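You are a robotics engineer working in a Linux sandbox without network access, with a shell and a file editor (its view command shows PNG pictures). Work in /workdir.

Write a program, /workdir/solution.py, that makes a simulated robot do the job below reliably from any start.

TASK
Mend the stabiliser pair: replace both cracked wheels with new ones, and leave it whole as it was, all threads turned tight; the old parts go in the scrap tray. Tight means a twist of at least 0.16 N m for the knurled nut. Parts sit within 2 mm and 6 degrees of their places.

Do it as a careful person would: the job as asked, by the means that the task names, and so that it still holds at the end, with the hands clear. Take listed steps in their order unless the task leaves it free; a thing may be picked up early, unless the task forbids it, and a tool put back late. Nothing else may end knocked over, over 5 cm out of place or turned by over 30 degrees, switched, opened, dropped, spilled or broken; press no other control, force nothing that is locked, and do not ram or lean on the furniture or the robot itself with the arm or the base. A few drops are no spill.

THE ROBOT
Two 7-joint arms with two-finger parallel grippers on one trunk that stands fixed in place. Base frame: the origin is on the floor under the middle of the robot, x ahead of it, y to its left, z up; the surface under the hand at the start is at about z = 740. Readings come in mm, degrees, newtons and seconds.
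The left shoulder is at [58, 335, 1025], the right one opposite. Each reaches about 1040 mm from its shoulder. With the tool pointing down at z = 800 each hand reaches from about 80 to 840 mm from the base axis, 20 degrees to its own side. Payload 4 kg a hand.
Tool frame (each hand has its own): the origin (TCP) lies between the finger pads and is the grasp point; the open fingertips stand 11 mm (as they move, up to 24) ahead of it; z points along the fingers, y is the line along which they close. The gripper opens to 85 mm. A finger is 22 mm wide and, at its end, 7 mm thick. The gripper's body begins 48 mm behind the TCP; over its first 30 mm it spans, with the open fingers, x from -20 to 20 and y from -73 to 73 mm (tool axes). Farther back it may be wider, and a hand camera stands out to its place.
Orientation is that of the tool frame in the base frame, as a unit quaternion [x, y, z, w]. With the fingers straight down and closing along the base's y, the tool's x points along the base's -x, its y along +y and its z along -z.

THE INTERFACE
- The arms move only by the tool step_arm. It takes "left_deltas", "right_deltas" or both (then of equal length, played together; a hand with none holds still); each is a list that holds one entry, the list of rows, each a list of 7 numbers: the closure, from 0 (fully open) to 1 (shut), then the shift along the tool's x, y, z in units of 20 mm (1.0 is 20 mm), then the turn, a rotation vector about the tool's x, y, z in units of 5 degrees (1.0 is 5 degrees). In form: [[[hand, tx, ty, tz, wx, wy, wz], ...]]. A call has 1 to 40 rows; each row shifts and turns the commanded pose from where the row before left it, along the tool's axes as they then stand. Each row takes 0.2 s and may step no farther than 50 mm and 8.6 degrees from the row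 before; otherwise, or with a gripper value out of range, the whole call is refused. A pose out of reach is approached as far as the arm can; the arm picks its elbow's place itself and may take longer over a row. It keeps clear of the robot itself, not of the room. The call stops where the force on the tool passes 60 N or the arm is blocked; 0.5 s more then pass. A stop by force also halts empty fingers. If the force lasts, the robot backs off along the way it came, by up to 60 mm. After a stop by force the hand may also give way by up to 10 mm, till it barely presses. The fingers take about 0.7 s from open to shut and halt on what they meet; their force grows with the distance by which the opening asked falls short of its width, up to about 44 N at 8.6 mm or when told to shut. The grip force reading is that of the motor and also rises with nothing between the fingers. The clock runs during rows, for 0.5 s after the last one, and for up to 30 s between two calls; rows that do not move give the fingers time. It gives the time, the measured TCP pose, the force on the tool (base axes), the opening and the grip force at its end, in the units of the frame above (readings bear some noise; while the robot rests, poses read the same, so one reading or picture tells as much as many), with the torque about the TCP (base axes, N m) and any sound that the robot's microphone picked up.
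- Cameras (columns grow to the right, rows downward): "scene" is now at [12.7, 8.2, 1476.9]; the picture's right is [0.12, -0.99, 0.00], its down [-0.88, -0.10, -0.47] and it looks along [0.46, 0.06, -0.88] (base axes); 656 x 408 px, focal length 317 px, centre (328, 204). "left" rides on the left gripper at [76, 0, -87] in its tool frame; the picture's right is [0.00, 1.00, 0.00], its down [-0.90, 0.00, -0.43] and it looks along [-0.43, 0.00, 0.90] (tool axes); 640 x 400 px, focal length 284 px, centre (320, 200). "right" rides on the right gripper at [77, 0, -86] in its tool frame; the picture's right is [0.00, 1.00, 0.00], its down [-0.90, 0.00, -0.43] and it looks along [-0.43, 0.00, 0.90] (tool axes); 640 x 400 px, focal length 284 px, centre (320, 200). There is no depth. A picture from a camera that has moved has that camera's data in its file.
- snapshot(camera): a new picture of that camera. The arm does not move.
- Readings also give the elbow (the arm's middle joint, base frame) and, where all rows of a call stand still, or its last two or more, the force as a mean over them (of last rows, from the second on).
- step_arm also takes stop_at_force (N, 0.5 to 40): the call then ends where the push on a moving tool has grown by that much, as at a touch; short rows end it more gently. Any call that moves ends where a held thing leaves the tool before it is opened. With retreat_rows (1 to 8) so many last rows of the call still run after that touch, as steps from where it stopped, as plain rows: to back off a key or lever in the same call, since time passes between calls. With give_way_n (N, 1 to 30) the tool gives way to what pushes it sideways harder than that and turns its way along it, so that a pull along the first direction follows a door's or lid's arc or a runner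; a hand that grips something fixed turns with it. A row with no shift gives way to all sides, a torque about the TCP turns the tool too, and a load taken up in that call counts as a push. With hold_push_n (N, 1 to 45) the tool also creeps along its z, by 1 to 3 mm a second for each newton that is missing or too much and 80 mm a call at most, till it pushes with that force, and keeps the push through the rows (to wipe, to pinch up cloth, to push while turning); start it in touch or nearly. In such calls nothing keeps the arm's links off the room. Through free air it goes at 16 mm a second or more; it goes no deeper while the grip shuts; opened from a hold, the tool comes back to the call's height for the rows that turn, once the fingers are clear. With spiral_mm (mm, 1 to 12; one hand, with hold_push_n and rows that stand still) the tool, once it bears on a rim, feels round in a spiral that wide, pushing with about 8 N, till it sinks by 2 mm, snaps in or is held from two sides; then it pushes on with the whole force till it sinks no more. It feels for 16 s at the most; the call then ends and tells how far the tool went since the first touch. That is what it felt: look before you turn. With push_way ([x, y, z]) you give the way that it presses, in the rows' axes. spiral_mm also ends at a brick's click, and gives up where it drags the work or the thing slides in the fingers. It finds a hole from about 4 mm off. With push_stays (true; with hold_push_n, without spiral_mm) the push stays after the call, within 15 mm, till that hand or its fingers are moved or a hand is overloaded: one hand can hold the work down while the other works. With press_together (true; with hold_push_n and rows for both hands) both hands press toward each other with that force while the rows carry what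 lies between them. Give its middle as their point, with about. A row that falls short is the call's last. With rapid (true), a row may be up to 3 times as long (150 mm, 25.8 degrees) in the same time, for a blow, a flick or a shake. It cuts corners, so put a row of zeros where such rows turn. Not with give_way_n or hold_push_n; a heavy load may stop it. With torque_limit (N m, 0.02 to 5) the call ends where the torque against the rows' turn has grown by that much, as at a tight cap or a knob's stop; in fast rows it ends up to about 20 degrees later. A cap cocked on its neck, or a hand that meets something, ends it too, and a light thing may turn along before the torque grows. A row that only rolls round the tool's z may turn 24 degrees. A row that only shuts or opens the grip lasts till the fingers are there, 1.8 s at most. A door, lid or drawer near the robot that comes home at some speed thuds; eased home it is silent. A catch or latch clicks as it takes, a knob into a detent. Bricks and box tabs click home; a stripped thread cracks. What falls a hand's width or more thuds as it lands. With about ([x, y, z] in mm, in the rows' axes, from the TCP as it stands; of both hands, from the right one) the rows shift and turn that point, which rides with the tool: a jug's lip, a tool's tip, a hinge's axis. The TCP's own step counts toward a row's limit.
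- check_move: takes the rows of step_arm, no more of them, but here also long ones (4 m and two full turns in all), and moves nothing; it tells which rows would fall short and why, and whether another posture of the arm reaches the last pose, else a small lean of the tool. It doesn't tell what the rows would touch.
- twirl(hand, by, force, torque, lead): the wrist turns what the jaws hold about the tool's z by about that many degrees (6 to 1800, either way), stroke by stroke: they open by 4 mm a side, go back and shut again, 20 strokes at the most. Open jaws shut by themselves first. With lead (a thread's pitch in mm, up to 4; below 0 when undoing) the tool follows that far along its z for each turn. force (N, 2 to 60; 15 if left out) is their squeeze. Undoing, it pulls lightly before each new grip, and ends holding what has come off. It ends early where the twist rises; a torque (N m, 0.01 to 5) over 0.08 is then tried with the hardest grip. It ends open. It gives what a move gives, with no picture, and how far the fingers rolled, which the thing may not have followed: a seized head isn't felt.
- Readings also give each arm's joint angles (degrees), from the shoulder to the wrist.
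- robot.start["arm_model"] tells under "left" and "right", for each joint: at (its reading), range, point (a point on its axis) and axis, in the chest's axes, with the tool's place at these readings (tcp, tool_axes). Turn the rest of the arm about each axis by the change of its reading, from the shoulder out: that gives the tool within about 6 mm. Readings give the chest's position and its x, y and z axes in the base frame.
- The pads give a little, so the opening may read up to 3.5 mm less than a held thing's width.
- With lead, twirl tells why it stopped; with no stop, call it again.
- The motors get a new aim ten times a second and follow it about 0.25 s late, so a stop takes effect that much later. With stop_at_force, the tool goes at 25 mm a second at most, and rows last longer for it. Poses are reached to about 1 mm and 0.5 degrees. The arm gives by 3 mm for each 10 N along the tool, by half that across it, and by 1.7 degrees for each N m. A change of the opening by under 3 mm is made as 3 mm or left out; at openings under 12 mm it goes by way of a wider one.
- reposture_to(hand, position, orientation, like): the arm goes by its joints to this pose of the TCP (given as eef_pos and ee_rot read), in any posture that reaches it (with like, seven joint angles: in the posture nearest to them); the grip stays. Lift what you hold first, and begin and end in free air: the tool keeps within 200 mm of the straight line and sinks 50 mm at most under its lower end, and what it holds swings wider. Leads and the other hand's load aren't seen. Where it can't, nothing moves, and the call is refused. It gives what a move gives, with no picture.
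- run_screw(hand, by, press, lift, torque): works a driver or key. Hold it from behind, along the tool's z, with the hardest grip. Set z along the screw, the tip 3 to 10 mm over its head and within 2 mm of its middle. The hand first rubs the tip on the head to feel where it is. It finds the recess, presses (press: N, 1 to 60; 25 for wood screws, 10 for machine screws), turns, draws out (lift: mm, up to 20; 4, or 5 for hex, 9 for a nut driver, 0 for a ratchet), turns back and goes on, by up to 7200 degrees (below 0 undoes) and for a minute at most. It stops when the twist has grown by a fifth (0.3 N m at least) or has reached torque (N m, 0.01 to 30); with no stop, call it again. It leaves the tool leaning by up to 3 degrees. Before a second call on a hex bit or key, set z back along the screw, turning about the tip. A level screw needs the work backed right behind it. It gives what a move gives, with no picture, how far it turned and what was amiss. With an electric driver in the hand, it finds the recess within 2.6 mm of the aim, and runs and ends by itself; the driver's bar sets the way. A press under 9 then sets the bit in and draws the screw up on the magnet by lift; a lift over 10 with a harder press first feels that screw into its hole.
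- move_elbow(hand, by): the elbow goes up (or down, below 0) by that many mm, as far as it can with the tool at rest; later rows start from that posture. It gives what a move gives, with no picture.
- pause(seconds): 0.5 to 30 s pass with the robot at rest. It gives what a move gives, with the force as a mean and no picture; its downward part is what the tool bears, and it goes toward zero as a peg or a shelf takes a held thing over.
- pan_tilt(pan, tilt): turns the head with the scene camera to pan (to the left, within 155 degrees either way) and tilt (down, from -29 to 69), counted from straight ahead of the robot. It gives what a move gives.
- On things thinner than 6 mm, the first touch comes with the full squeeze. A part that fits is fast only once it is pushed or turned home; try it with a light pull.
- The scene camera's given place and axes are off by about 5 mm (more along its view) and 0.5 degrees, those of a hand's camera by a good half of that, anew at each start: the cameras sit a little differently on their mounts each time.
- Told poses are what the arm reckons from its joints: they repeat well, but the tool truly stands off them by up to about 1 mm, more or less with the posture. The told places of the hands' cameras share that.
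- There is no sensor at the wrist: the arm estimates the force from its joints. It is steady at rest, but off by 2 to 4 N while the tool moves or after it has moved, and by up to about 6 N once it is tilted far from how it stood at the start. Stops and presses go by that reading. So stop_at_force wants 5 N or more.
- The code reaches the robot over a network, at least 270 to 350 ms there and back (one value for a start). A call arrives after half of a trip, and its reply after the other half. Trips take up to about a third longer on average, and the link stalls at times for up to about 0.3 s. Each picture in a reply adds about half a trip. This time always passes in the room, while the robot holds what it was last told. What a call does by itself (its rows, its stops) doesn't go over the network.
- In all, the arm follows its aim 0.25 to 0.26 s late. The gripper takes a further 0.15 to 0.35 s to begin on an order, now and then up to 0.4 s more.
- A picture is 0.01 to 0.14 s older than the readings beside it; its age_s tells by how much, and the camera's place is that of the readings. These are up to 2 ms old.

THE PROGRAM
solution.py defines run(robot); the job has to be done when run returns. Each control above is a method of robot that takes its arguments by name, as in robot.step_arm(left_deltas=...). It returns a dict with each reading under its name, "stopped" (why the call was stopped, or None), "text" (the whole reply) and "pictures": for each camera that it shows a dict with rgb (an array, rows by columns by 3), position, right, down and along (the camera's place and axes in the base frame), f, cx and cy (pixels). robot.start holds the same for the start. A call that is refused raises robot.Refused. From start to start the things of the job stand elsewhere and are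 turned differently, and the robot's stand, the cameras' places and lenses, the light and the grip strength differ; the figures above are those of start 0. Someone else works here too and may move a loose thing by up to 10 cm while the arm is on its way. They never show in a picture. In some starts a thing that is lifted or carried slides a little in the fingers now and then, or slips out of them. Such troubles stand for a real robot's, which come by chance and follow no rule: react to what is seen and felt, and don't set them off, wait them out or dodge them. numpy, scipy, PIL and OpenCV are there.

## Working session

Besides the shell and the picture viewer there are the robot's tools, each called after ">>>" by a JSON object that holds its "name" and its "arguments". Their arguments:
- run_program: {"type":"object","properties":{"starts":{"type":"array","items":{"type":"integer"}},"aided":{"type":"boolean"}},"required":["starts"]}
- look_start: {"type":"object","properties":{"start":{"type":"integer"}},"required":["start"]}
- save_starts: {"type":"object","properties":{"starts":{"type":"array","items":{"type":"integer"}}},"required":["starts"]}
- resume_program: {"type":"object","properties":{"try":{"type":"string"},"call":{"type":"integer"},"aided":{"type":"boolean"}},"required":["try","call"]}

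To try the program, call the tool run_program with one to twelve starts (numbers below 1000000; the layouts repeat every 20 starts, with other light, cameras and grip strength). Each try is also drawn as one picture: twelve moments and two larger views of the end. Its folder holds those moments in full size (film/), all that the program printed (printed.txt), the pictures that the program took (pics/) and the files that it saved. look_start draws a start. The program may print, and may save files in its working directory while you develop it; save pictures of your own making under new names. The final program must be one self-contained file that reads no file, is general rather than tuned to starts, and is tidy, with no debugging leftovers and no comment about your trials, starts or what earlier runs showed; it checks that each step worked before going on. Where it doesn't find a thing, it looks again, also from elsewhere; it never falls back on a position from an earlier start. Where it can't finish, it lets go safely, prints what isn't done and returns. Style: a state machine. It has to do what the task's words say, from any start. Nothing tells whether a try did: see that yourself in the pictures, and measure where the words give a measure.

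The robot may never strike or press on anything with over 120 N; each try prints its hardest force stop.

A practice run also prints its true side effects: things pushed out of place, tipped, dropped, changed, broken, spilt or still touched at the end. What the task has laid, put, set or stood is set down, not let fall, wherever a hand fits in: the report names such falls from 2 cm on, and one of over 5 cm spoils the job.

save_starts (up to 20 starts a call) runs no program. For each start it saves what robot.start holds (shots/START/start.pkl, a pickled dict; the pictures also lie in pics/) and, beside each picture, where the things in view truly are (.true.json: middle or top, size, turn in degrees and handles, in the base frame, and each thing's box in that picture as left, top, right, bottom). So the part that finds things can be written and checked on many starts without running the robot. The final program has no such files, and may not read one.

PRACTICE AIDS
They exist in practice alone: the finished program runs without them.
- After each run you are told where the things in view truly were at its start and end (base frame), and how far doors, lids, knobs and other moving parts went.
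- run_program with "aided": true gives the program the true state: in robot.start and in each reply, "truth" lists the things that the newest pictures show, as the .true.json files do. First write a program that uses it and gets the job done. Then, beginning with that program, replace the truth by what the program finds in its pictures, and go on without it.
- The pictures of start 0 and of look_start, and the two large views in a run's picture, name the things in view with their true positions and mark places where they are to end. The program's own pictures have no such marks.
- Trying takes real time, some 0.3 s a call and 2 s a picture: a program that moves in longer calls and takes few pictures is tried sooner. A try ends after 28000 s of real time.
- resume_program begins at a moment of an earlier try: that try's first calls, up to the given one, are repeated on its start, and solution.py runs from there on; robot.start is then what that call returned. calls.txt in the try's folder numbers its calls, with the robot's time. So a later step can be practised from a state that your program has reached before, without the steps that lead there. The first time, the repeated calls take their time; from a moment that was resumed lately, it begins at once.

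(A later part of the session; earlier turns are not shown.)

View /workdir/w/a.png

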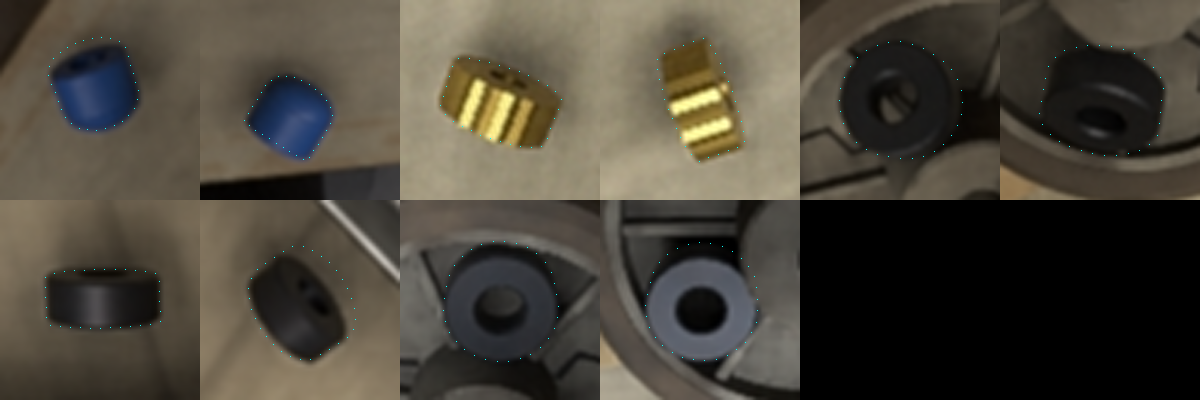

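```bash
cd /workdir && ls && wc -l src/*.py && cat build.sh && cat src/a_parts.py src/b_vision.py
```

```text
__pycache__
build.sh
pics
runs
shots
solution.py
src
start0
w
  164 src/a_parts.py
  259 src/b_vision.py
  213 src/c_hands.py
  195 src/d_bench.py
  531 src/e_job.py
   90 src/z_dev.py
   18 src/z_drop.py
 1470 total
#!/bin/bash
# build.sh [extra files]: concatenates the sources into solution.py
cd /workdir; cat src/a_parts.py src/b_vision.py src/c_hands.py src/d_bench.py src/e_job.py "$@" > solution.py; python -m py_compile solution.py && wc -l solution.py
"""Mend the stabiliser pair: swap both cracked wheels for new ones.

Each axle is stripped (cap, nut, collar, wheel) and the pair is built up again in the
leaflet's order. Things are found with the cameras, and each step is checked by sight
or by touch. Lengths are in mm, angles in degrees, forces in N and twists in N m.
"""
from contextlib import suppress
from dataclasses import dataclass, field
from enum import Enum, auto
from functools import cached_property, partial
from itertools import chain, islice

import cv2
import numpy as np
from scipy.optimize import least_squares
from scipy.spatial.transform import Rotation

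UP = np.array([0.0, 0.0, 1.0])


# ---------------------------------------------------------------- geometry

def turn_about(axis, degrees):
    return Rotation.from_euler(axis, degrees, degrees=True).as_matrix()


def from_rotvec(degrees):
    return Rotation.from_rotvec(degrees, degrees=True).as_matrix()


def to_rotvec(matrix):
    return Rotation.from_matrix(matrix).as_rotvec(degrees=True)


def at_height(place, z):
    return np.array([place[0], place[1], z], float)


def gap(a, b):
    """Level distance between two places."""
    return float(np.hypot(a[0] - b[0], a[1] - b[1]))


def heading(vector):
    return float(np.degrees(np.arctan2(vector[1], vector[0])))


def rings(*profile):
    """Points on a turned shape, given as (radius, height) pairs."""
    a = np.radians(np.arange(0, 360, 6))
    return np.vstack([np.column_stack([r * np.cos(a), r * np.sin(a), np.full(a.size, float(z))])
                      for r, z in profile])


def lattice(xs, ys, zs):
    return np.array([[x, y, z] for x in xs for y in ys for z in zs], float)


@dataclass
class Pose:
    """Where a thing is: the middle of its underside, and its axes."""
    origin: np.ndarray
    axes: np.ndarray

    @classmethod
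    def upright(cls, origin, yaw=0.0):
        return cls(np.array(origin, float), turn_about("z", yaw))

    @classmethod
    def along(cls, origin, axis):
        """A pose whose z is a given direction and whose y is level."""
        tilt = np.degrees(np.arccos(np.clip(axis[2], -1, 1)))
        return cls(np.array(origin, float), turn_about("z", heading(axis)) @ turn_about("y", tilt))

    @property
    def axis(self):
        return self.axes[:, 2]

    @property
    def tilt(self):
        return float(np.degrees(np.arccos(np.clip(self.axis[2], -1, 1))))

    def place(self, points):
        return np.asarray(points, float) @ self.axes.T + self.origin

    def local(self, points):
        return (np.asarray(points, float) - self.origin) @ self.axes

    def times(self, inner):
        return Pose(self.place(inner.origin), self.axes @ inner.axes)


# ---------------------------------------------------------------- the product

@dataclass(frozen=True, eq=False)
class Contour:
    """A convex shape whose outline shows as an edge."""
    tint: str         # a colour measure that is higher inside it
    points: np.ndarray
    face: int = 0     # 1 if it shows only from above, -1 if only from below


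@dataclass(frozen=True, eq=False)
class Kind:
    name: str
    bulk: tuple       # (radius, height) of the cylinders that it fills; the last one is gripped
    seat: float       # underside above the table when it is fitted
    grip: float       # TCP above the underside in a straight grip
    colour: str       # the tint in which it stands out
    tilts: tuple      # at about which it may come to rest
    contours: tuple

    @property
    def radius(self):
        return self.bulk[0][0]

    @property
    def width(self):
        return 2 * self.bulk[-1][0]

    @property
    def height(self):
        return self.bulk[-1][1]

    @property
    def middle(self):
        """The middle of its main contour."""
        return UP * self.contours[0].points[:, 2].mean()

    @property
    def hull(self):
        return rings(*[(radius, z) for radius, top in self.bulk for z in (0, top)])


def on_both_faces(tint, radius, height):
    return Contour(tint, rings((radius, height)), 1), Contour(tint, rings((radius, 0)), -1)


WHEEL_BULK = ((57.5, 23), (18, 40))
CAP_SHAPE = rings((10.8, 0), (10.8, 12.7), (10, 15.1), (8.3, 16.8), (5.4, 18.2), (1, 19))
CAP = Kind("end cap", ((11, 19),), 99, 26, "blue", (0, 90, 180, 45, 135), (
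    Contour("navy", CAP_SHAPE), Contour("dark", rings((5, 0)), -1)))
NUT = Kind("knurled nut", ((15, 12),), 86, 25.4, "brass", (0, 90, 30, 60), (
    Contour("gold", rings((14.5, 0), (14.5, 12))), *on_both_faces("dark", 4.7, 12)))
COLLAR = Kind("axle collar", ((13, 10),), 76, 25.2, "slate", (0, 90, 30, 60), (
    Contour("slate", rings((12.8, 0), (12.8, 10))), *on_both_faces("any", 5.6, 10)))
NEW_WHEEL = Kind("new wheel", WHEEL_BULK, 36, 47, "red", (0, 20), (
    Contour("rim", rings((47.5, 22.4))), Contour("dark", rings((5.5, 40)), 1)))
OLD_WHEEL = Kind("cracked wheel", WHEEL_BULK, 36, 47, "any", (0, 20), (
    Contour("any", rings((56.7, 6), (56.7, 20))), Contour("any", rings((44.4, 22.1))),
    Contour("dark", rings((5.5, 40)), 1)))

TABLE_GUESS = 740.0
AXLE_SPACING = 170.0
AXLE_TOP = 110.0           # above the table, as are the next two
STACK_TOP = CAP.seat + CAP.height
THREAD_START = 95.0        # underside of a nut that rests on the thread
PITCH = 1.5
TRAY_HALF = np.array([150.0, 85.0])
TRAY_RIM, TRAY_FLOOR = 36.0, 4.0
TRAY_CONTOURS = (Contour("grey", lattice((-149, 149), (-84, 84), (TRAY_RIM,))),)
# Board, cross bar, brackets and leaflet: middle, half size and top, from midway between the axles.
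FRAME_BOXES = (((59, 0), (106, 151), 21), ((68, 0), (10, 135), 36), ((120, -85), (45, 16), 75),
               ((120, 85), (45, 16), 75), ((340, 0), (100, 330), 270))


# ---------------------------------------------------------------- seeing

class View:
    """A picture and its camera; `fix` is a shift and a turn that correct the camera's mount."""

    def __init__(self, picture, fix=(0, 0, 0, 0, 0, 0), blockers=()):
        self.rgb = picture["rgb"]
        self.focal = picture["f"]
        self.centre = np.array([picture["cx"], picture["cy"]]) - 0.5
        self.told_place = np.array(picture["position"], float)
        self.told_axes = from_rotvec(to_rotvec(
            np.column_stack([picture["right"], picture["down"], picture["along"]])))
        self.blockers = blockers
        self.correct(fix)

    def correct(self, fix):
        self.place = self.told_place + self.told_axes @ np.asarray(fix[:3], float)
        self.axes = self.told_axes @ from_rotvec(np.asarray(fix[3:], float))

    def project(self, points):
        q = (np.asarray(points, float) - self.place) @ self.axes
        return q[..., :2] / np.maximum(q[..., 2:], 1.0) * self.focal + self.centre

    @cached_property
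    def clear(self):
        """1 where the picture shows the room, 0 at its border and on the hand itself."""
        mask = np.zeros(self.rgb.shape[:2], np.float32)
        mask[3:-3, 3:-3] = 1
        for points in self.blockers:
            cv2.fillConvexPoly(mask, cv2.convexHull(self.project(points).astype(np.int32)), 0)
        return mask

    @cached_property
    def tints(self):
        """Colour measures: logarithmic ones hardly change with the light, linear ones place edges truly."""
        smooth = np.moveaxis(cv2.GaussianBlur(self.rgb.astype(np.float32), (0, 0), 0.7), 2, 0)
        r, g, b = np.log(smooth + 8)
        tints = {"blue": b - r, "brass": g - b, "red": r - g, "grey": 2 * (b - r) - 0.5 * g,
                 "dark": -np.max([r, g, b], 0), "any": g}
        r, g, b = smooth
        return tints | {"navy": (0.6 * b - r) / 40, "gold": (r + g - 2.4 * b) / 80,
                        "slate": (4.5 * b - r - 4 * g) / 150, "rim": (r - g) / 60}

    @staticmethod
    def sample(image, pixels):
        pixels = np.atleast_3d(pixels).astype(np.float32)
        return cv2.remap(image, pixels[..., 0], pixels[..., 1], cv2.INTER_LINEAR)

    def facing(self, pose):
        """The cosine of the angle between a thing's axis and the way to the camera."""
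        way = self.place - pose.origin
        return pose.axis @ way / np.linalg.norm(way)

    def sees(self, points):
        return self.sample(self.clear, self.project(points).reshape(1, -1, 2))[0] > 0.99

    def plan(self, tint, grid):
        """A tint at a grid of points, and which of these points are in view."""
        pixels = self.project(grid)
        return self.sample(self.tints[tint], pixels), self.sample(self.clear, pixels) > 0.99

    def usual(self, tint, grid):
        values, seen = self.plan(tint, grid)
        return np.median(values[seen]) if seen.any() else 0.0


def level_grid(centre, span, step):
    offsets = np.arange(-span, span + step / 2, step)
    dx, dy = np.meshgrid(offsets, offsets, indexing="ij")
    return np.stack([dx, dy, np.zeros_like(dx)], -1) + centre


def patch_score(view, kind, grid):
    """How far a patch of the part's size and colour stands out at each point of a grid."""
    image, seen = view.plan(kind.colour, grid)

    def mean(size, least):
        disc = cv2.getStructuringElement(cv2.MORPH_ELLIPSE, (size, size)).astype(np.float32)
        disc /= disc.sum()
        share = cv2.filter2D(seen.astype(np.float32), -1, disc)
        total = cv2.filter2D(image * seen, -1, disc)
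        return np.where(share > least, total / np.maximum(share, least), np.nan)

    outside = mean(5, 0.5)
    around = np.array([np.roll(outside, (round(11 * np.cos(a)), round(11 * np.sin(a))), (0, 1))
                       for a in np.radians(np.arange(0, 360, 45))])
    enough = np.isfinite(around).sum(0) >= 5
    rival = np.sort(np.nan_to_num(around, nan=-99), 0)[-3]
    return np.nan_to_num(np.where(enough, mean(11, 0.7) - rival, 0))


def ring_score(view, kind, grid):
    """How far each point of a grid is ringed by edges out to the part's radius."""
    image, seen = view.plan(kind.colour, grid)
    seen = cv2.erode(seen.astype(np.uint8), np.ones((5, 5), np.uint8))
    slope = cv2.Sobel(image, cv2.CV_32F, 0, 1) + 1j * cv2.Sobel(image, cv2.CV_32F, 1, 0)
    way = seen * slope ** 2 / (np.abs(slope) ** 2 + 0.1)
    offset = level_grid(np.zeros(3), 62, 2.0) @ np.array([1, 1j, 0])
    band = (np.abs(offset) > 0.68 * kind.radius) & (np.abs(offset) < 1.05 * kind.radius)
    ring = band * np.exp(2j * np.angle(offset)) / band.sum()
    return sum(cv2.filter2D(part(way).astype(np.float32), -1, part(ring).astype(np.float32))
               for part in (np.real, np.imag))


def spots(views, kind, centre, span, rises=(0,), possible=lambda place: True):
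    """Places on some levels over `centre` where most views suggest a part's middle, the best first."""
    if kind is OLD_WHEEL:
        scorer, step, floor = ring_score, 2.0, 0.12
    else:
        scorer, step = patch_score, kind.contours[0].points[:, 0].max() / 6
        floor = 0.4 if kind is NEW_WHEEL else 0.18
    peaks, places = [], []
    for rise in rises:
        grid = level_grid(centre + UP * rise, span + kind.radius, step)
        scores = np.sort([scorer(view, kind, grid) for view in views], 0).astype(np.float32)
        score = scores[(len(views) - 1) // 2]
        top = (score >= cv2.dilate(score, np.ones((11, 11), np.uint8))) & (score > floor)
        peaks += zip(score[top], grid[top])
    for _, place in sorted(peaks, key=lambda peak: -peak[0])[:600]:
        if all(gap(place, other) > kind.radius for other in places) and possible(place):
            places.append(place)
            yield place


def outline(view, pose, points, count=64):
    """Evenly spread points of a convex shape's outline, and their outward normals in the picture."""
    pixels = view.project(pose.place(points))
    hull = cv2.convexHull(pixels.astype(np.float32), returnPoints=False).ravel()
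    hull = np.append(hull, hull[0])
    sides = np.diff(pixels[hull], axis=0)
    lengths = np.linalg.norm(sides, axis=1) + 1e-9
    starts = np.cumsum(lengths) - lengths
    run = np.arange(count) * lengths.sum() / count
    k = np.searchsorted(starts, run, side="right") - 1
    share = ((run - starts[k]) / lengths[k])[:, None]
    normals = sides[k, ::-1] * [1, -1] / lengths[k, None]
    normals *= np.sign(np.sum((pixels[hull[k]] - pixels.mean(0)) * normals, 1))[:, None]
    return points[hull[k]] * (1 - share) + points[hull[k + 1]] * share, normals


def trace(view, contour, pose, reach):
    """Seek the picture's edge along each normal of an outline, up to `reach` pixels off."""
    points, normals = outline(view, pose, contour.points)
    seen = view.sees(pose.place(points))
    pixels = view.project(pose.place(points))
    steps = np.arange(-reach - 1, reach + 1.01, 0.5)
    profile = view.sample(view.tints[contour.tint], pixels[:, None] + normals[:, None] * steps[:, None])
    fall = (profile[:, :-4] + profile[:, 1:-3] - profile[:, 3:-1] - profile[:, 4:]) / 2
    if contour.tint == "any":
        fall = np.abs(fall)
    k = np.clip(fall.argmax(1), 1, fall.shape[1] - 2)
    before, best, after = (fall[np.arange(k.size), k + d] for d in (-1, 0, 1))
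    nudge = np.clip(0.5 * (before - after) / np.minimum(before - 2 * best + after, -1e-6), -1, 1)
    edges = pixels + normals * (steps[k + 2] + 0.5 * nudge)[:, None]
    weights = np.clip(best / 0.12 - 0.3, 0, 1)
    return view, points[seen], normals[seen], edges[seen], weights[seen]


def showing(views, contours, pose):
    return [(view, contour) for view in views for contour in contours
            if not contour.face or contour.face * view.facing(pose) > 0.45]


def fit(views, contours, start, slack, reaches=(7, 4, 2, 2)):
    """Fit a pose to the edges in some views.

    `slack` is how far it may be off: level, in height, in tilt and in yaw.
    Returns the pose and the share of its outlines that lies on edges.
    """
    scale = np.array(slack, float)[[0, 0, 1, 2, 2, 3]]
    pivot = UP * contours[0].points[:, 2].mean()

    def posed(x):
        axes = from_rotvec(x[3:] * scale[3:]) @ start.axes
        return Pose(start.place(pivot) + x[:3] * scale[:3] - axes @ pivot, axes)

    def misses(x):
        pose = posed(x)
        return np.concatenate([np.sum((view.project(pose.place(points)) - edges) * normals, 1)
                               for view, points, normals, edges, _ in traces])

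    x = np.zeros(6)
    for reach in reaches:
        pose = posed(x)
        traces = [trace(view, contour, pose, reach) for view, contour in showing(views, contours, pose)]
        weights = np.concatenate([t[4] for t in traces])
        if weights.size < 20:
            return start, 0.0
        x = least_squares(lambda x: np.append(misses(x) * weights, x), x,
                          loss="cauchy", f_scale=0.3 + reach / 6, max_nfev=15).x
    pose = posed(x)
    near = max(1.1, 0.6 * views[0].focal / np.linalg.norm(views[0].place - pose.origin))
    return pose, float(np.mean((np.abs(misses(x)) < near) * weights))


def resting_pose(views, kind, middle):
    """Of the poses in which a part may rest near a place, the one that explains most edges."""
    best, evidence = None, -np.inf
    for tilt in kind.tilts:
        for bearing in range(0, 360, 60) if tilt % 180 else (0,):
            axes = turn_about("z", bearing) @ turn_about("y", tilt)
            pose, quality = fit(views, kind.contours, Pose(middle - axes @ kind.middle, axes),
                                (4, 5, 15, 0), (8, 4, 2, 2))
            support = (quality - 0.5) * len(showing(views, kind.contours, pose))
            if support > evidence:
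                best, evidence = (pose, quality), support
    pose, quality = best
    if kind in (NUT, COLLAR) and pose.tilt > 90:
        return Pose.along(pose.place(UP * kind.height), -pose.axis), quality
    return Pose.along(pose.origin, pose.axis), quality


def wood_map(view, grid, sample_points):
    """Where a grid shows bare table, judged by the colour at points that mostly lie on it."""
    bare = view.plan("any", grid)[1]
    for tint, margin in (("red", 0.07), ("brass", 0.085), ("any", 0.75)):
        wood = view.usual(tint, sample_points)
        bare &= np.abs(cv2.medianBlur(view.plan(tint, grid)[0], 3) - wood) < margin
    return bare


def find_tray(view, centre, sample_points):
    """The tray's pose: a grey oblong with table round it. None if there is none."""
    step = 5.0
    grid = level_grid(centre + UP * TRAY_RIM, 700, step)
    image, seen = view.plan("grey", grid)
    wood = view.usual("grey", sample_points)
    grey = (np.clip((image - wood) / 0.3, 0, 1) * seen).astype(np.float32)
    offsets = level_grid(np.zeros(3), 210, step)
    best, start = 0.5, None
    for yaw in range(-90, 90, 4):
        beyond = (np.abs(offsets @ turn_about("z", yaw))[..., :2] - TRAY_HALF).max(-1)
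        inside, band = beyond < 0, (beyond > 8) & (beyond < 35)
        score = cv2.filter2D(grey, -1, (inside / inside.sum() - band / band.sum()).astype(np.float32))
        if score.max() > best:
            best = score.max()
            start = Pose.upright(at_height(grid[score == best][0], centre[2]), yaw)
    if start is None:
        return None
    pose, quality = fit([view], TRAY_CONTOURS, start, (10, 0, 0, 4), (4, 3, 2))
    return pose if quality > 0.4 else None


def finger_tips(opening):
    """How far the fingertips stand ahead of the TCP at an opening."""
    return np.sqrt(57.5 ** 2 - (opening / 2 - 5.5) ** 2) - 33.1


def hand_blockers(opening):
    """Convex pieces, in the tool frame, that cover the hand in its own camera's picture."""
    tip, inner = finger_tips(opening), opening / 2 - 0.5
    pad = lattice((-13, 13), (inner, inner + 9), (tip + 1, tip - 40))
    links = np.vstack([lattice((-15, 15), (inner + 2, inner + 17), (tip - 18, tip - 40)),
                       lattice((-21, 21), (inner + 2, inner + 34), (-30,)),
                       lattice((-21, 21), (10, inner + 40), (-60,))])
    palm = lattice((-30, 25), (-60, 60), (-44, -70))
    return [palm] + [piece * [1, side, 1] for piece in (pad, links) for side in (1, -1)]
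```

```bash
cd /workdir && cat src/c_hands.py src/z_dev.py src/z_drop.py
```

```text
# ---------------------------------------------------------------- the hands

DOWN = np.diag([-1.0, 1.0, -1.0])
WIDE = 85.0
PAD_END = 19.0             # ahead of the TCP, where the pads take a part
MOST_LEAN = 60.0
STILL = [0.0] * 6


class Mishap(Exception):
    """A step went wrong, and another attempt may mend it."""


class Failure(Exception):
    """The job cannot be finished."""


def tool_pose(aim):
    """An aim is the TCP's x, y and z, a yaw, and a lean about the two yawed level axes."""
    return Pose(np.array(aim[:3], float), turn_about("z", aim[3]) @ from_rotvec([*aim[4:], 0]) @ DOWN)


def lean_for(direction):
    """The lean at which a direction that is given in the tool's axes points up."""
    direction = DOWN @ direction
    hinge = np.cross(direction, UP)
    size = max(np.linalg.norm(hinge), 1e-9)
    return hinge[:2] / size * np.degrees(np.arctan2(size, direction[2]))


def raised(aim, by):
    return aim + [0, 0, by, 0, 0, 0]


def hand_hull(opening):
    """Points on the fingers, the gripper's body, its camera and the wrist, in the tool frame."""
    tip, inner = finger_tips(opening), opening / 2
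    half = np.vstack([lattice((-11, 0, 11), (inner, inner + 7), (tip,)),
                      lattice((-13, 0, 13), (inner + 17,), (tip - 20,)),
                      lattice((-20, 0, 20), (inner + 20, inner + 34), (-30,)),
                      lattice((-20, 0, 20), (0, 25, 50, 73), (-48,)),
                      lattice((75, 100), (0, 15, 30), (-70,))])
    wrist = rings(*[(45, z) for z in range(-310, -60, 40)])[::5]
    return np.vstack([half, half * [1, -1, 1], wrist])


class Hand:
    """One arm: what it was last told, what it last read, and what it holds."""

    def __init__(self, robot, side):
        self.robot, self.side = robot, side
        self.sign = 1 if side == "left" else -1
        self.shoulder = np.array([60.0, 330.0 * self.sign, 1025.0])
        self.reading = robot.start
        self.fix = np.zeros(6)
        self.asked = WIDE
        self.load = self.grasp = None
        self.aim = self.measured()
        self.home = self.aim_at(np.array([330.0, 470.0 * self.sign, 1080.0]), 130)

    def read(self, name):
        return np.array(self.reading[f"{self.side}_{name}"], float)

    @property
    def tool(self):
        return Pose(self.read("eef_pos"), Rotation.from_quat(self.read("ee_rot")).as_matrix())

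    @property
    def opening(self):
        return float(self.read("grip_width"))

    @property
    def carried(self):
        """The pose of the load."""
        return self.tool.times(self.grasp)

    def yaw_at(self, place, twist=110):
        """The yaw at a place for a twist of the wrist, which may go from 20 to 340."""
        return heading(place[:2] - self.shoulder[:2]) + self.sign * twist

    def aim_at(self, place, twist=110):
        return np.array([*place, self.yaw_at(place, twist), 0, 0], float)

    def aim_of(self, tool, twist=180):
        """The aim for a pose of the tool, with the wrist within half a turn of a twist."""
        lean = lean_for(tool.axes[2])
        yaw = heading((tool.axes @ DOWN @ from_rotvec([*lean, 0]).T)[:, 0])
        yaw += 360 * round((self.yaw_at(tool.origin, twist) - yaw) / 360)
        return np.array([*tool.origin, yaw, *lean])

    def measured(self):
        return self.aim_of(self.tool, 177 - self.read("joint angles")[6])

    def aims_to_grip(self, part):
        """Aims from above at which the ends of the pads close across a part, however it lies."""
        for bend in (0, 12, -12, 65, 90, 155, 168):
            contact = part.pose.place(UP * (part.kind.grip - PAD_END + 2.5 * (abs(bend) == 12)))
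            for spin in range(0, 360, 15):
                axes = part.pose.axes @ turn_about("z", spin) @ turn_about("y", bend) @ DOWN
                if axes[2, 2] < -0.84:
                    aim = self.aim_of(Pose(contact - PAD_END * axes[:, 2], axes))
                    if abs(aim[3] - self.yaw_at(aim, 180)) < 146:
                        yield aim

    def aim_for_load(self, place, twist=110):
        """The aim that rests the load on a place, as upright as the hand can lean."""
        lean = lean_for(self.grasp.axis)
        aim = np.array([0, 0, 0, self.yaw_at(place, twist), *np.clip(lean, -MOST_LEAN, MOST_LEAN)])
        load, kind = tool_pose(aim).times(self.grasp), self.load.kind
        aim[:3] = place - at_height(load.place(kind.middle), load.place(kind.hull)[:, 2].min())
        return aim

    def overreach(self, aim):
        """By how much an aim puts the wrist too near to the shoulder or too far from it."""
        span = np.linalg.norm(tool_pose(aim).place([0, 0, -310]) - self.shoulder)
        return max(256 - span, span - 718, 0)

    def look(self):
        blockers = [self.tool.place(piece) for piece in hand_blockers(self.opening)]
        if self.load:
            blockers.append(self.carried.place(self.load.kind.hull))
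        return View(self.robot.snapshot(camera=self.side)["pictures"][self.side], self.fix, blockers)

    def play(self, rows, end, **options):
        """Run rows that lead to the aim `end`. True if a stop that was asked for cut them short."""
        start, closure = self.aim, 1 - self.asked / WIDE
        rows = [[float(value) for value in (closure, *row)] for row in rows]
        self.reading = self.robot.step_arm(**{f"{self.side}_deltas": [rows]}, **options)
        stop = self.reading["stopped"] or ""
        self.aim = end
        if "row's line" in stop:
            way = end[:3] - start[:3]
            self.aim = start + (end - start) * ((self.tool.origin - start[:3]) @ way) / (way @ way)
        elif stop or "hold_push_n" in options or "out of reach" in self.reading["text"]:
            self.aim = self.measured()
        if self.load and ("left the tool" in stop or self.opening < self.load.kind.width - 6):
            self.load.pose, self.load.sure = self.carried, False
            name, self.load = self.load.kind.name, None
            raise Mishap(f"the {name} slipped out of the fingers")
        if not options and (stop or np.abs(self.aim - end).max() > 8):
            raise Mishap(f"the {self.side} arm did not get where it was sent")
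        return bool(stop)

    def move(self, aim, step=40.0, **options):
        """Go straight to an aim, at most `step` mm a row."""
        change = aim - self.aim
        rolls = np.allclose(change[[0, 1, 4, 5]], 0) and abs(change[2]) < 0.01 + abs(change[3]) / 100
        turn = abs(change[3]) + np.linalg.norm(change[4:])
        count = int(max(np.linalg.norm(change[:3]) / step, turn / (23 if rolls else 8))) + 1
        aims = np.linspace(self.aim, aim, count + 1)
        for first in range(0, count, 40):
            leg = aims[first:first + 41]
            poses = [tool_pose(each) for each in leg]
            rows = [[*a.local(b.origin) / 20, *to_rotvec(a.axes.T @ b.axes) / 5]
                    for a, b in zip(poses, poses[1:])]
            if self.play(rows, leg[-1], **options):
                return True
        return False

    def rise(self, by, step=40.0, **options):
        return self.move(raised(self.aim, by), step, **options)

    def feel_down(self, depth, force=7.0):
        """Sink gently. True if something was met on the way."""
        return self.rise(-depth, 3.0, stop_at_force=force)

    def roll(self, degrees, rise=0.0, **options):
        return self.move(self.aim + [0, 0, rise, degrees, 0, 0], **options)

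    def settle(self):
        """In free air, take out what the tool truly stands off its aim."""
        goal = self.aim
        for _ in range(3):
            miss = self.measured() - goal
            if np.linalg.norm(miss[:3]) < 0.8 and np.abs(miss[3:]).max() < 0.4:
                return
            self.aim = goal + miss * (0.6 if np.linalg.norm(miss[:3]) < 2 else 1)
            self.move(goal)

    def travel(self, aim, height):
        """Go to an aim by way of a height at which nothing is in the way."""
        if gap(self.aim, aim) > 4 or np.abs(self.aim - aim)[3:].max() > 4:
            if self.aim[2] < height - 1:
                self.rise(height - self.aim[2])
            self.move(raised(aim, max(height - aim[2], 0)))
        if np.abs(self.aim - aim).max() > 0.01:
            self.move(aim)

    def open(self, opening):
        self.load = None
        if opening != self.asked:
            self.asked = opening
            self.play([STILL], self.aim)

    def shut(self):
        self.open(0.0)

    def take(self, part):
        """Shut the fingers on a part, which they centre between them."""
        self.shut()
        if abs(self.opening - part.kind.width) > 3:
            part.sure = False
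            raise Mishap(f"the fingers missed the {part.kind.name}")
        tool = self.tool
        middle = tool.local(part.pose.place(UP * part.kind.height / 2)) * [1, 0, 1]
        axis = tool.axes.T @ part.pose.axis * [1, 0, 1]
        axis /= np.linalg.norm(axis)
        across = np.array([0.0, 1.0, 0.0])
        self.load = part
        self.grasp = Pose(middle - axis * part.kind.height / 2,
                          np.column_stack([np.cross(across, axis), across, axis]))


# ================================================================ practice only
import builtins, pickle, time, traceback, zlib
_log = open("log.txt", "w")
def log(*a): builtins.print(*a, file=_log, flush=True)
def print(*a): log("PRINT", *a)
def r1(v): return [round(float(x), 1) for x in v]
class Spy:
    def __init__(s, robot): s.r = robot; s.start = robot.start; s.Refused = robot.Refused; s.n = 0; s.t = 0; s.truth = []
    def __getattr__(s, name):
        def call(**k):
            rep = getattr(s.r, name)(**k); s.n += 1; s.t = rep.get("time_s", s.t); s.rep = rep
            extra = [x[:200] for x in rep["text"].split("\n") if not x.startswith(("left_", "right_", "chest", "head", "time_s", "truth", "stopped in", "stops so", "picture", "left joints", "right joints"))]
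            if name == "step_arm":
                d = "left" if "left_deltas" in k else "right"; rows = np.array(k[d + "_deltas"][0])
                opts = {a: b for a, b in k.items() if not a.endswith("deltas")}
                log(f" {s.n} t{s.t:.0f} {d[0]} n{len(rows)} c{rows[0,0]:.2f} d{r1(rows[:,1:4].sum(0)*20)} w{rows[:,6].sum()*5:.0f}", opts or "", "p", rep[d + "_eef_pos"], "F", rep[d + "_wrist_force"], "T", rep[d + "_torque"][2], "o", rep[d + "_grip_width"], "q7", rep[d + "_joint angles"][6], (rep["stopped"] or "").split("): ")[-1][:32], extra or "")
            else:
                log(f" {s.n} t{s.t:.0f} {name}", k if name != "check_move" else rep["text"][:200])
            if "truth" in rep and name == "snapshot":
                t = rep["truth"]; s.truth = t["things"] if isinstance(t, dict) else t
            return rep
        return call
_look = Hand.look
def look(self):
    v = _look(self); spy = self.robot
    with open("views.pkl", "ab") as f: pickle.dump((spy.n, self.side, self.fix, self.tool.origin, self.tool.axes, self.opening, spy.truth), f)
    return v
Hand.look = look
NAMES = {"new wheel": "new red wheel"}
def truth_of(kind, mid):
    t = [t for t in JOB.robot.truth if t["name"] == NAMES.get(kind.name, kind.name) and "centre" in t]
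    return min(t, key=lambda t: np.linalg.norm(t["centre"] - mid)) if t else None
def versus(kind, pose):
    mid = pose.place(UP * kind.height / 2); t = truth_of(kind, mid)
    return f"at {r1(mid)} tilt {pose.tilt:.0f}" + (f" TRUE off {r1(t['centre'] - mid)} tilt {t['tilt']}" if t else "")
_fit, _last = fit, [0]
def fit(*a):
    r = _fit(*a); _last[0] = r; return r
_seen_at = seen_at
def seen_at(views, kind, pose, slack=1.0):
    r = _seen_at(views, kind, pose, slack); p, q = _last[0]
    log("    SEEN", JOB.state, kind.name, bool(r), "q", round(q, 2), "shift", r1((p.origin - pose.origin)[:2]), versus(kind, p)); return r
_resting = resting_pose
def resting_pose(views, kind, middle):
    p, q = _resting(views, kind, middle)
    log("    rest", kind.name, "spot", r1(middle), "q", round(q, 2), versus(kind, p)); return p, q
_is_bare = Bench.is_bare
def is_bare(self, view, place, radius):
    r = _is_bare(self, view, place, radius)
    if not r: log("    NOTBARE", r1(place))
    return r
Bench.is_bare = is_bare
_fit_mount = fit_mount
def fit_mount(*a):
    r = _fit_mount(*a); log("    mount", len(a[0]), np.round(r[0], 2), np.round(r[1], 2).tolist(), round(r[2], 2)); return r
def _wrap(name):
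    f = getattr(Job, name)
    def g(self):
        self.state = name
        log("==", name.upper(), self.steps[0] if self.steps else "", "t", self.robot.t)
        r = f(self)
        if name == "search": log("    FOUND", self.part.kind.name, "mounted" if self.part.mounted else "", versus(self.part.kind, self.part.pose))
        return r
    setattr(Job, name, g)
for _s in State:
    if _s is not State.DONE: _wrap(_s.name.lower())
def peek(hand, tag):
    hand.look(); c = hand.carried; mid = c.place(UP * hand.load.kind.height / 2); t = truth_of(hand.load.kind, mid)
    if t: log("    HELD", tag, hand.load.kind.name, "off(tool)", r1((t["centre"] - mid) @ hand.tool.axes), "tilt", t["tilt"], "believed", round(c.tilt), "z", t["centre"][2])
PEEK = True
_feel = Hand.feel_down
def feel_down(self, *a):
    if self.load and PEEK: peek(self, "pre")
    return _feel(self, *a)
Hand.feel_down = feel_down
_tt = Job.twist_taken
def twist_taken(self):
    r = _tt(self); log("    TWIST", round(r, 2), "nut z", round(self.part.pose.origin[2] - self.bench.table, 1)); return r
Job.twist_taken = twist_taken
def run(robot):
    global JOB, RNG
    RNG = np.random.default_rng(zlib.crc32(robot.start["pictures"]["scene"]["rgb"].tobytes()))
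    JOB = job = Job(Spy(robot))
    try:
        job.run()
    except Exception:
        log(traceback.format_exc()); builtins.print(traceback.format_exc()[-300:])
    builtins.print("end t", job.robot.t, "calls", job.robot.n, "left", len(job.steps))

# forced drops in mid-carry
_play = Hand.play
DROPS = {}
def play(self, rows, end, **options):
    job = JOB
    if self.load and not self.load.mounted and not options and job.steps and gap(self.aim, end) > 40 and job.state != "finish":
        key = str(job.step); DROPS.setdefault(key, RNG.random() < (0.35 if self.load.kind.radius > 30 else 0.6))
        if DROPS[key]:
            DROPS[key] = False
            k = int(RNG.integers(0, len(rows))); c = 1 - (self.load.kind.width + 8) / WIDE
            sent = [[1.0 if i < k - 1 else c, *map(float, r)] for i, r in enumerate(rows[:k + 2])]
            self.reading = self.robot.step_arm(**{f"{self.side}_deltas": [sent]})
            self.aim = self.measured(); log("    DROP", self.load.kind.name, "near", r1(self.aim[:3]))
            return _play(self, [STILL], self.aim)
    return _play(self, rows, end, **options)
Hand.play = play
PEEK = False
```

```bash
cd /workdir && cat src/d_bench.py
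```

```text
# ---------------------------------------------------------------- what is where

@dataclass(eq=False)
class Axle:
    name: str
    place: np.ndarray
    reckoned: dict            # its place as each arm reckons it
    cap_touch: dict           # the height of each TCP when shut fingers touch its fitted cap


@dataclass(eq=False)
class Part:
    kind: Kind
    axle: Axle
    pose: Pose
    mounted: bool             # on its axle, fast or not
    sure: bool                # False while it may be elsewhere than at its pose

    def __str__(self):
        return f"{self.kind.name} of the {self.axle.name} axle"


def outside_box(points, middle, half):
    return (np.abs(points[..., :2] - middle) - half).max(-1)


class Bench:
    """The table and the things on it, as they were last seen."""

    def __init__(self, right, left):
        self.table = TABLE_GUESS
        self.axles = [Axle(name, place, {}, {}) for name, place in (("right", right), ("left", left))]
        self.parts = [Part(kind, axle, self.seat(axle, kind), True, True)
                      for axle in self.axles for kind in (CAP, NUT, COLLAR, OLD_WHEEL)]
        self.parts += [Part(NEW_WHEEL, axle, None, False, False) for axle in self.axles]
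        self.tray = None
        self.unfit = []       # places that turned out not to be bare table

    @property
    def frame(self):
        right, left = (axle.place for axle in self.axles)
        return Pose.upright(at_height((right + left) / 2, self.table), heading(left - right) - 90)

    @property
    def bare_points(self):
        """Points of which most lie on the bare table."""
        return self.frame.place(lattice(range(-170, -70, 10), range(-450, 451, 10), (0,)))[None]

    def part(self, kind, axle):
        return next(part for part in self.parts if part.kind is kind and part.axle is axle)

    def others(self, part):
        return [other for other in self.parts if other is not part and other.pose]

    def seat(self, axle, kind, side=None):
        return Pose.upright(at_height(axle.reckoned.get(side, axle.place), self.table + kind.seat))

    def perch(self, part, side):
        """Where a part rests on its axle before it is screwed down or pushed home."""
        pose = self.seat(part.axle, part.kind, side)
        height = self.table + {NUT: THREAD_START, CAP: CAP.seat + 1}.get(part.kind, part.kind.seat)
        pose.origin[2] = min(height, part.pose.origin[2]) if part.mounted else height
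        return pose

    def slot(self, wheel):
        """The place in the tray for an old wheel."""
        return self.tray.place([67 if wheel.axle is self.axles[0] else -67, 0, TRAY_FLOOR])

    def solids(self, points, without):
        """For each thing: how far the points lie beside it, and the height of its top."""
        for part in self.others(without):
            away = np.linalg.norm(points[:, :2] - part.pose.origin[:2], axis=1)
            for radius, top in part.kind.bulk:
                yield away - radius, part.pose.origin[2] + top
        for axle in self.axles:
            yield np.linalg.norm(points[:, :2] - axle.place[:2], axis=1) - 5, self.table + AXLE_TOP
        for place in self.unfit:
            yield np.linalg.norm(points[:, :2] - place[:2], axis=1) - 10, self.table
        local = self.frame.local(points)
        for middle, half, top in FRAME_BOXES:
            yield outside_box(local, middle, half), self.table + top
        beside = outside_box(self.tray.local(points), 0, TRAY_HALF - 2)
        yield beside, self.table + TRAY_FLOOR
        yield np.abs(beside) - 2, self.table + TRAY_RIM

    def crowding(self, points, without):
        """A measure of how near some points come to the things."""
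        gaps = [np.maximum(beside, points[:, 2] - top).min() for beside, top in self.solids(points, without)]
        return sum(max(10 - each, 0) ** 2 for each in gaps + [points[:, 2].min() - self.table])

    def explains(self, middle, sought):
        """Whether what is seen at a place is another part of about that size."""
        return any(abs(part.kind.radius - sought.kind.radius) < 10
                   and np.linalg.norm(part.pose.place(part.kind.middle) - middle) < 0.9 * part.kind.radius + 4
                   for part in self.others(sought))

    def in_tray(self, part):
        room = TRAY_HALF - part.kind.radius + 8
        return outside_box(self.tray.local(part.pose.origin), 0, room) < 0 and part.pose.tilt < 6

    def free_spots(self, part):
        """Places on the table that are clear of the known things, the nearest to the part's axle first."""
        places = self.frame.place(lattice((-135, -122, -60, 0, 60), range(-480, 481, 10), (0,)))
        clear = np.min([beside for beside, _ in self.solids(places, part)], 0) > room_for(part.kind) + 10
        return sorted(places[clear], key=lambda place: gap(place, part.axle.place))

    def is_bare(self, view, place, radius):
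        """Whether a view shows nothing but table round a place."""
        offsets = level_grid(np.zeros(3), radius, 3.0)
        seen = view.plan("any", offsets + place)[1] & (np.linalg.norm(offsets, axis=-1) < radius)
        return wood_map(view, offsets + place, self.bare_points)[seen].sum() >= 0.85 * seen.sum()

    def could_be(self, part, middle):
        """Whether a part's middle may be at a place: not up in the air, in a wheel or in another part."""
        radius = part.kind.radius
        ground = max([self.table] + [top for beside, top in self.solids(middle[None], part) if beside < radius])
        buried = any(other.kind.bulk is WHEEL_BULK and middle[2] < other.pose.origin[2] + 19
                     and gap(middle, other.pose.origin) < other.kind.radius + 4 for other in self.others(part))
        return middle[2] < ground + radius + 5 and not buried and not self.explains(middle, part)

    def sightings(self, part, views, around):
        """The poses in which some views may show a part near a place, the likeliest first."""
        kind, found = part.kind, []
        centre, possible = at_height(around, self.table) + kind.middle, partial(self.could_be, part)
        for place in islice(spots(views, kind, centre, 150, range(0, 104, 8), possible), 8):
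            pose, quality = resting_pose(views, kind, place)
            if 0.5 < quality < 0.85:
                again = resting_pose(views, kind, pose.place(kind.middle))
                pose, quality = max((pose, quality), again, key=lambda each: each[1])
            sunk = pose.place(kind.hull)[:, 2].min() < self.table - 6
            if quality > least_quality(kind) and not sunk and possible(pose.place(kind.middle)):
                found.append((quality, pose))
                if quality > 0.85:
                    break
        for _, pose in sorted(found, key=lambda each: -each[0]):
            yield self.levelled(kind, pose, views)

    def levelled(self, kind, pose, views):
        """A pose made exact where the part stands upright."""
        if pose.tilt > (4 if kind.bulk is WHEEL_BULK else 10):
            return pose
        middle = pose.place(kind.middle) - kind.middle
        level = self.table if abs(middle[2] - self.table) < 3 else middle[2]
        return fit(views, kind.contours, Pose.upright(at_height(middle, level)), (3, 0, 0, 0), (3, 2))[0]


def room_for(kind):
    """The radius that a part and the fingers round it take up."""
    return max(kind.radius + 4, kind.width / 2 + 18)


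def least_quality(kind):
    return 0.45 if kind is OLD_WHEEL else 0.6


def seen_at(views, kind, pose, slack=1.0):
    """A part's pose if some views show it about where it should be, else None."""
    contours, least = (kind.contours[:2], 0.4) if kind is OLD_WHEEL else (kind.contours[:1], 0.28)
    seen, quality = fit(views, contours, pose, (slack, 0, 0, 0), (2 + slack, 2, 2))
    return seen if quality > least and gap(seen.origin, pose.origin) < 2.5 + 1.5 * slack else None


def find_axles(view):
    """The places of the two axles, right one first, from their blue caps. None if not in view."""
    caps = list(islice(spots([view], CAP, np.array([480, 0, TABLE_GUESS + CAP.seat]) + CAP.middle, 330), 30))
    pairs = [(a, b) for a in caps for b in caps
             if b[1] - a[1] > 0.8 * AXLE_SPACING and abs(gap(a, b) - AXLE_SPACING) < 12]
    for pair in pairs:
        wheels = [Pose.upright(at_height(cap, TABLE_GUESS + OLD_WHEEL.seat)) for cap in pair]
        if all(fit([view], OLD_WHEEL.contours[:2], wheel, (2, 0, 0, 0), (2, 2))[1] > 0.3 for wheel in wheels):
            return pair
    return None


def fit_mount(sightings, caps, slack, mount_slack):
    """Fit a camera's mount, and the places of the caps, to the pixels at which they were seen.

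    A sighting is a view, the number of a cap and a pixel. `slack` is how far a cap may be off, level
    and in height. Returns the mount's correction, the places, and the worst miss in pixels.
    """
    scale = np.concatenate([np.repeat(mount_slack, 3), np.tile(np.array(slack)[[0, 0, 1]], len(caps))])

    def unpack(x):
        return (x * scale)[:6], caps + (x * scale)[6:].reshape(-1, 3)

    def misses(x):
        fix, places = unpack(x)
        for view, _, _ in sightings:
            view.correct(fix)
        return np.concatenate([view.project(places[k]) - pixel for view, k, pixel in sightings])

    x = least_squares(lambda x: np.append(misses(x) / 0.3, x), np.zeros(scale.size), loss="soft_l1").x
    return (*unpack(x), np.abs(misses(x)).max())
```

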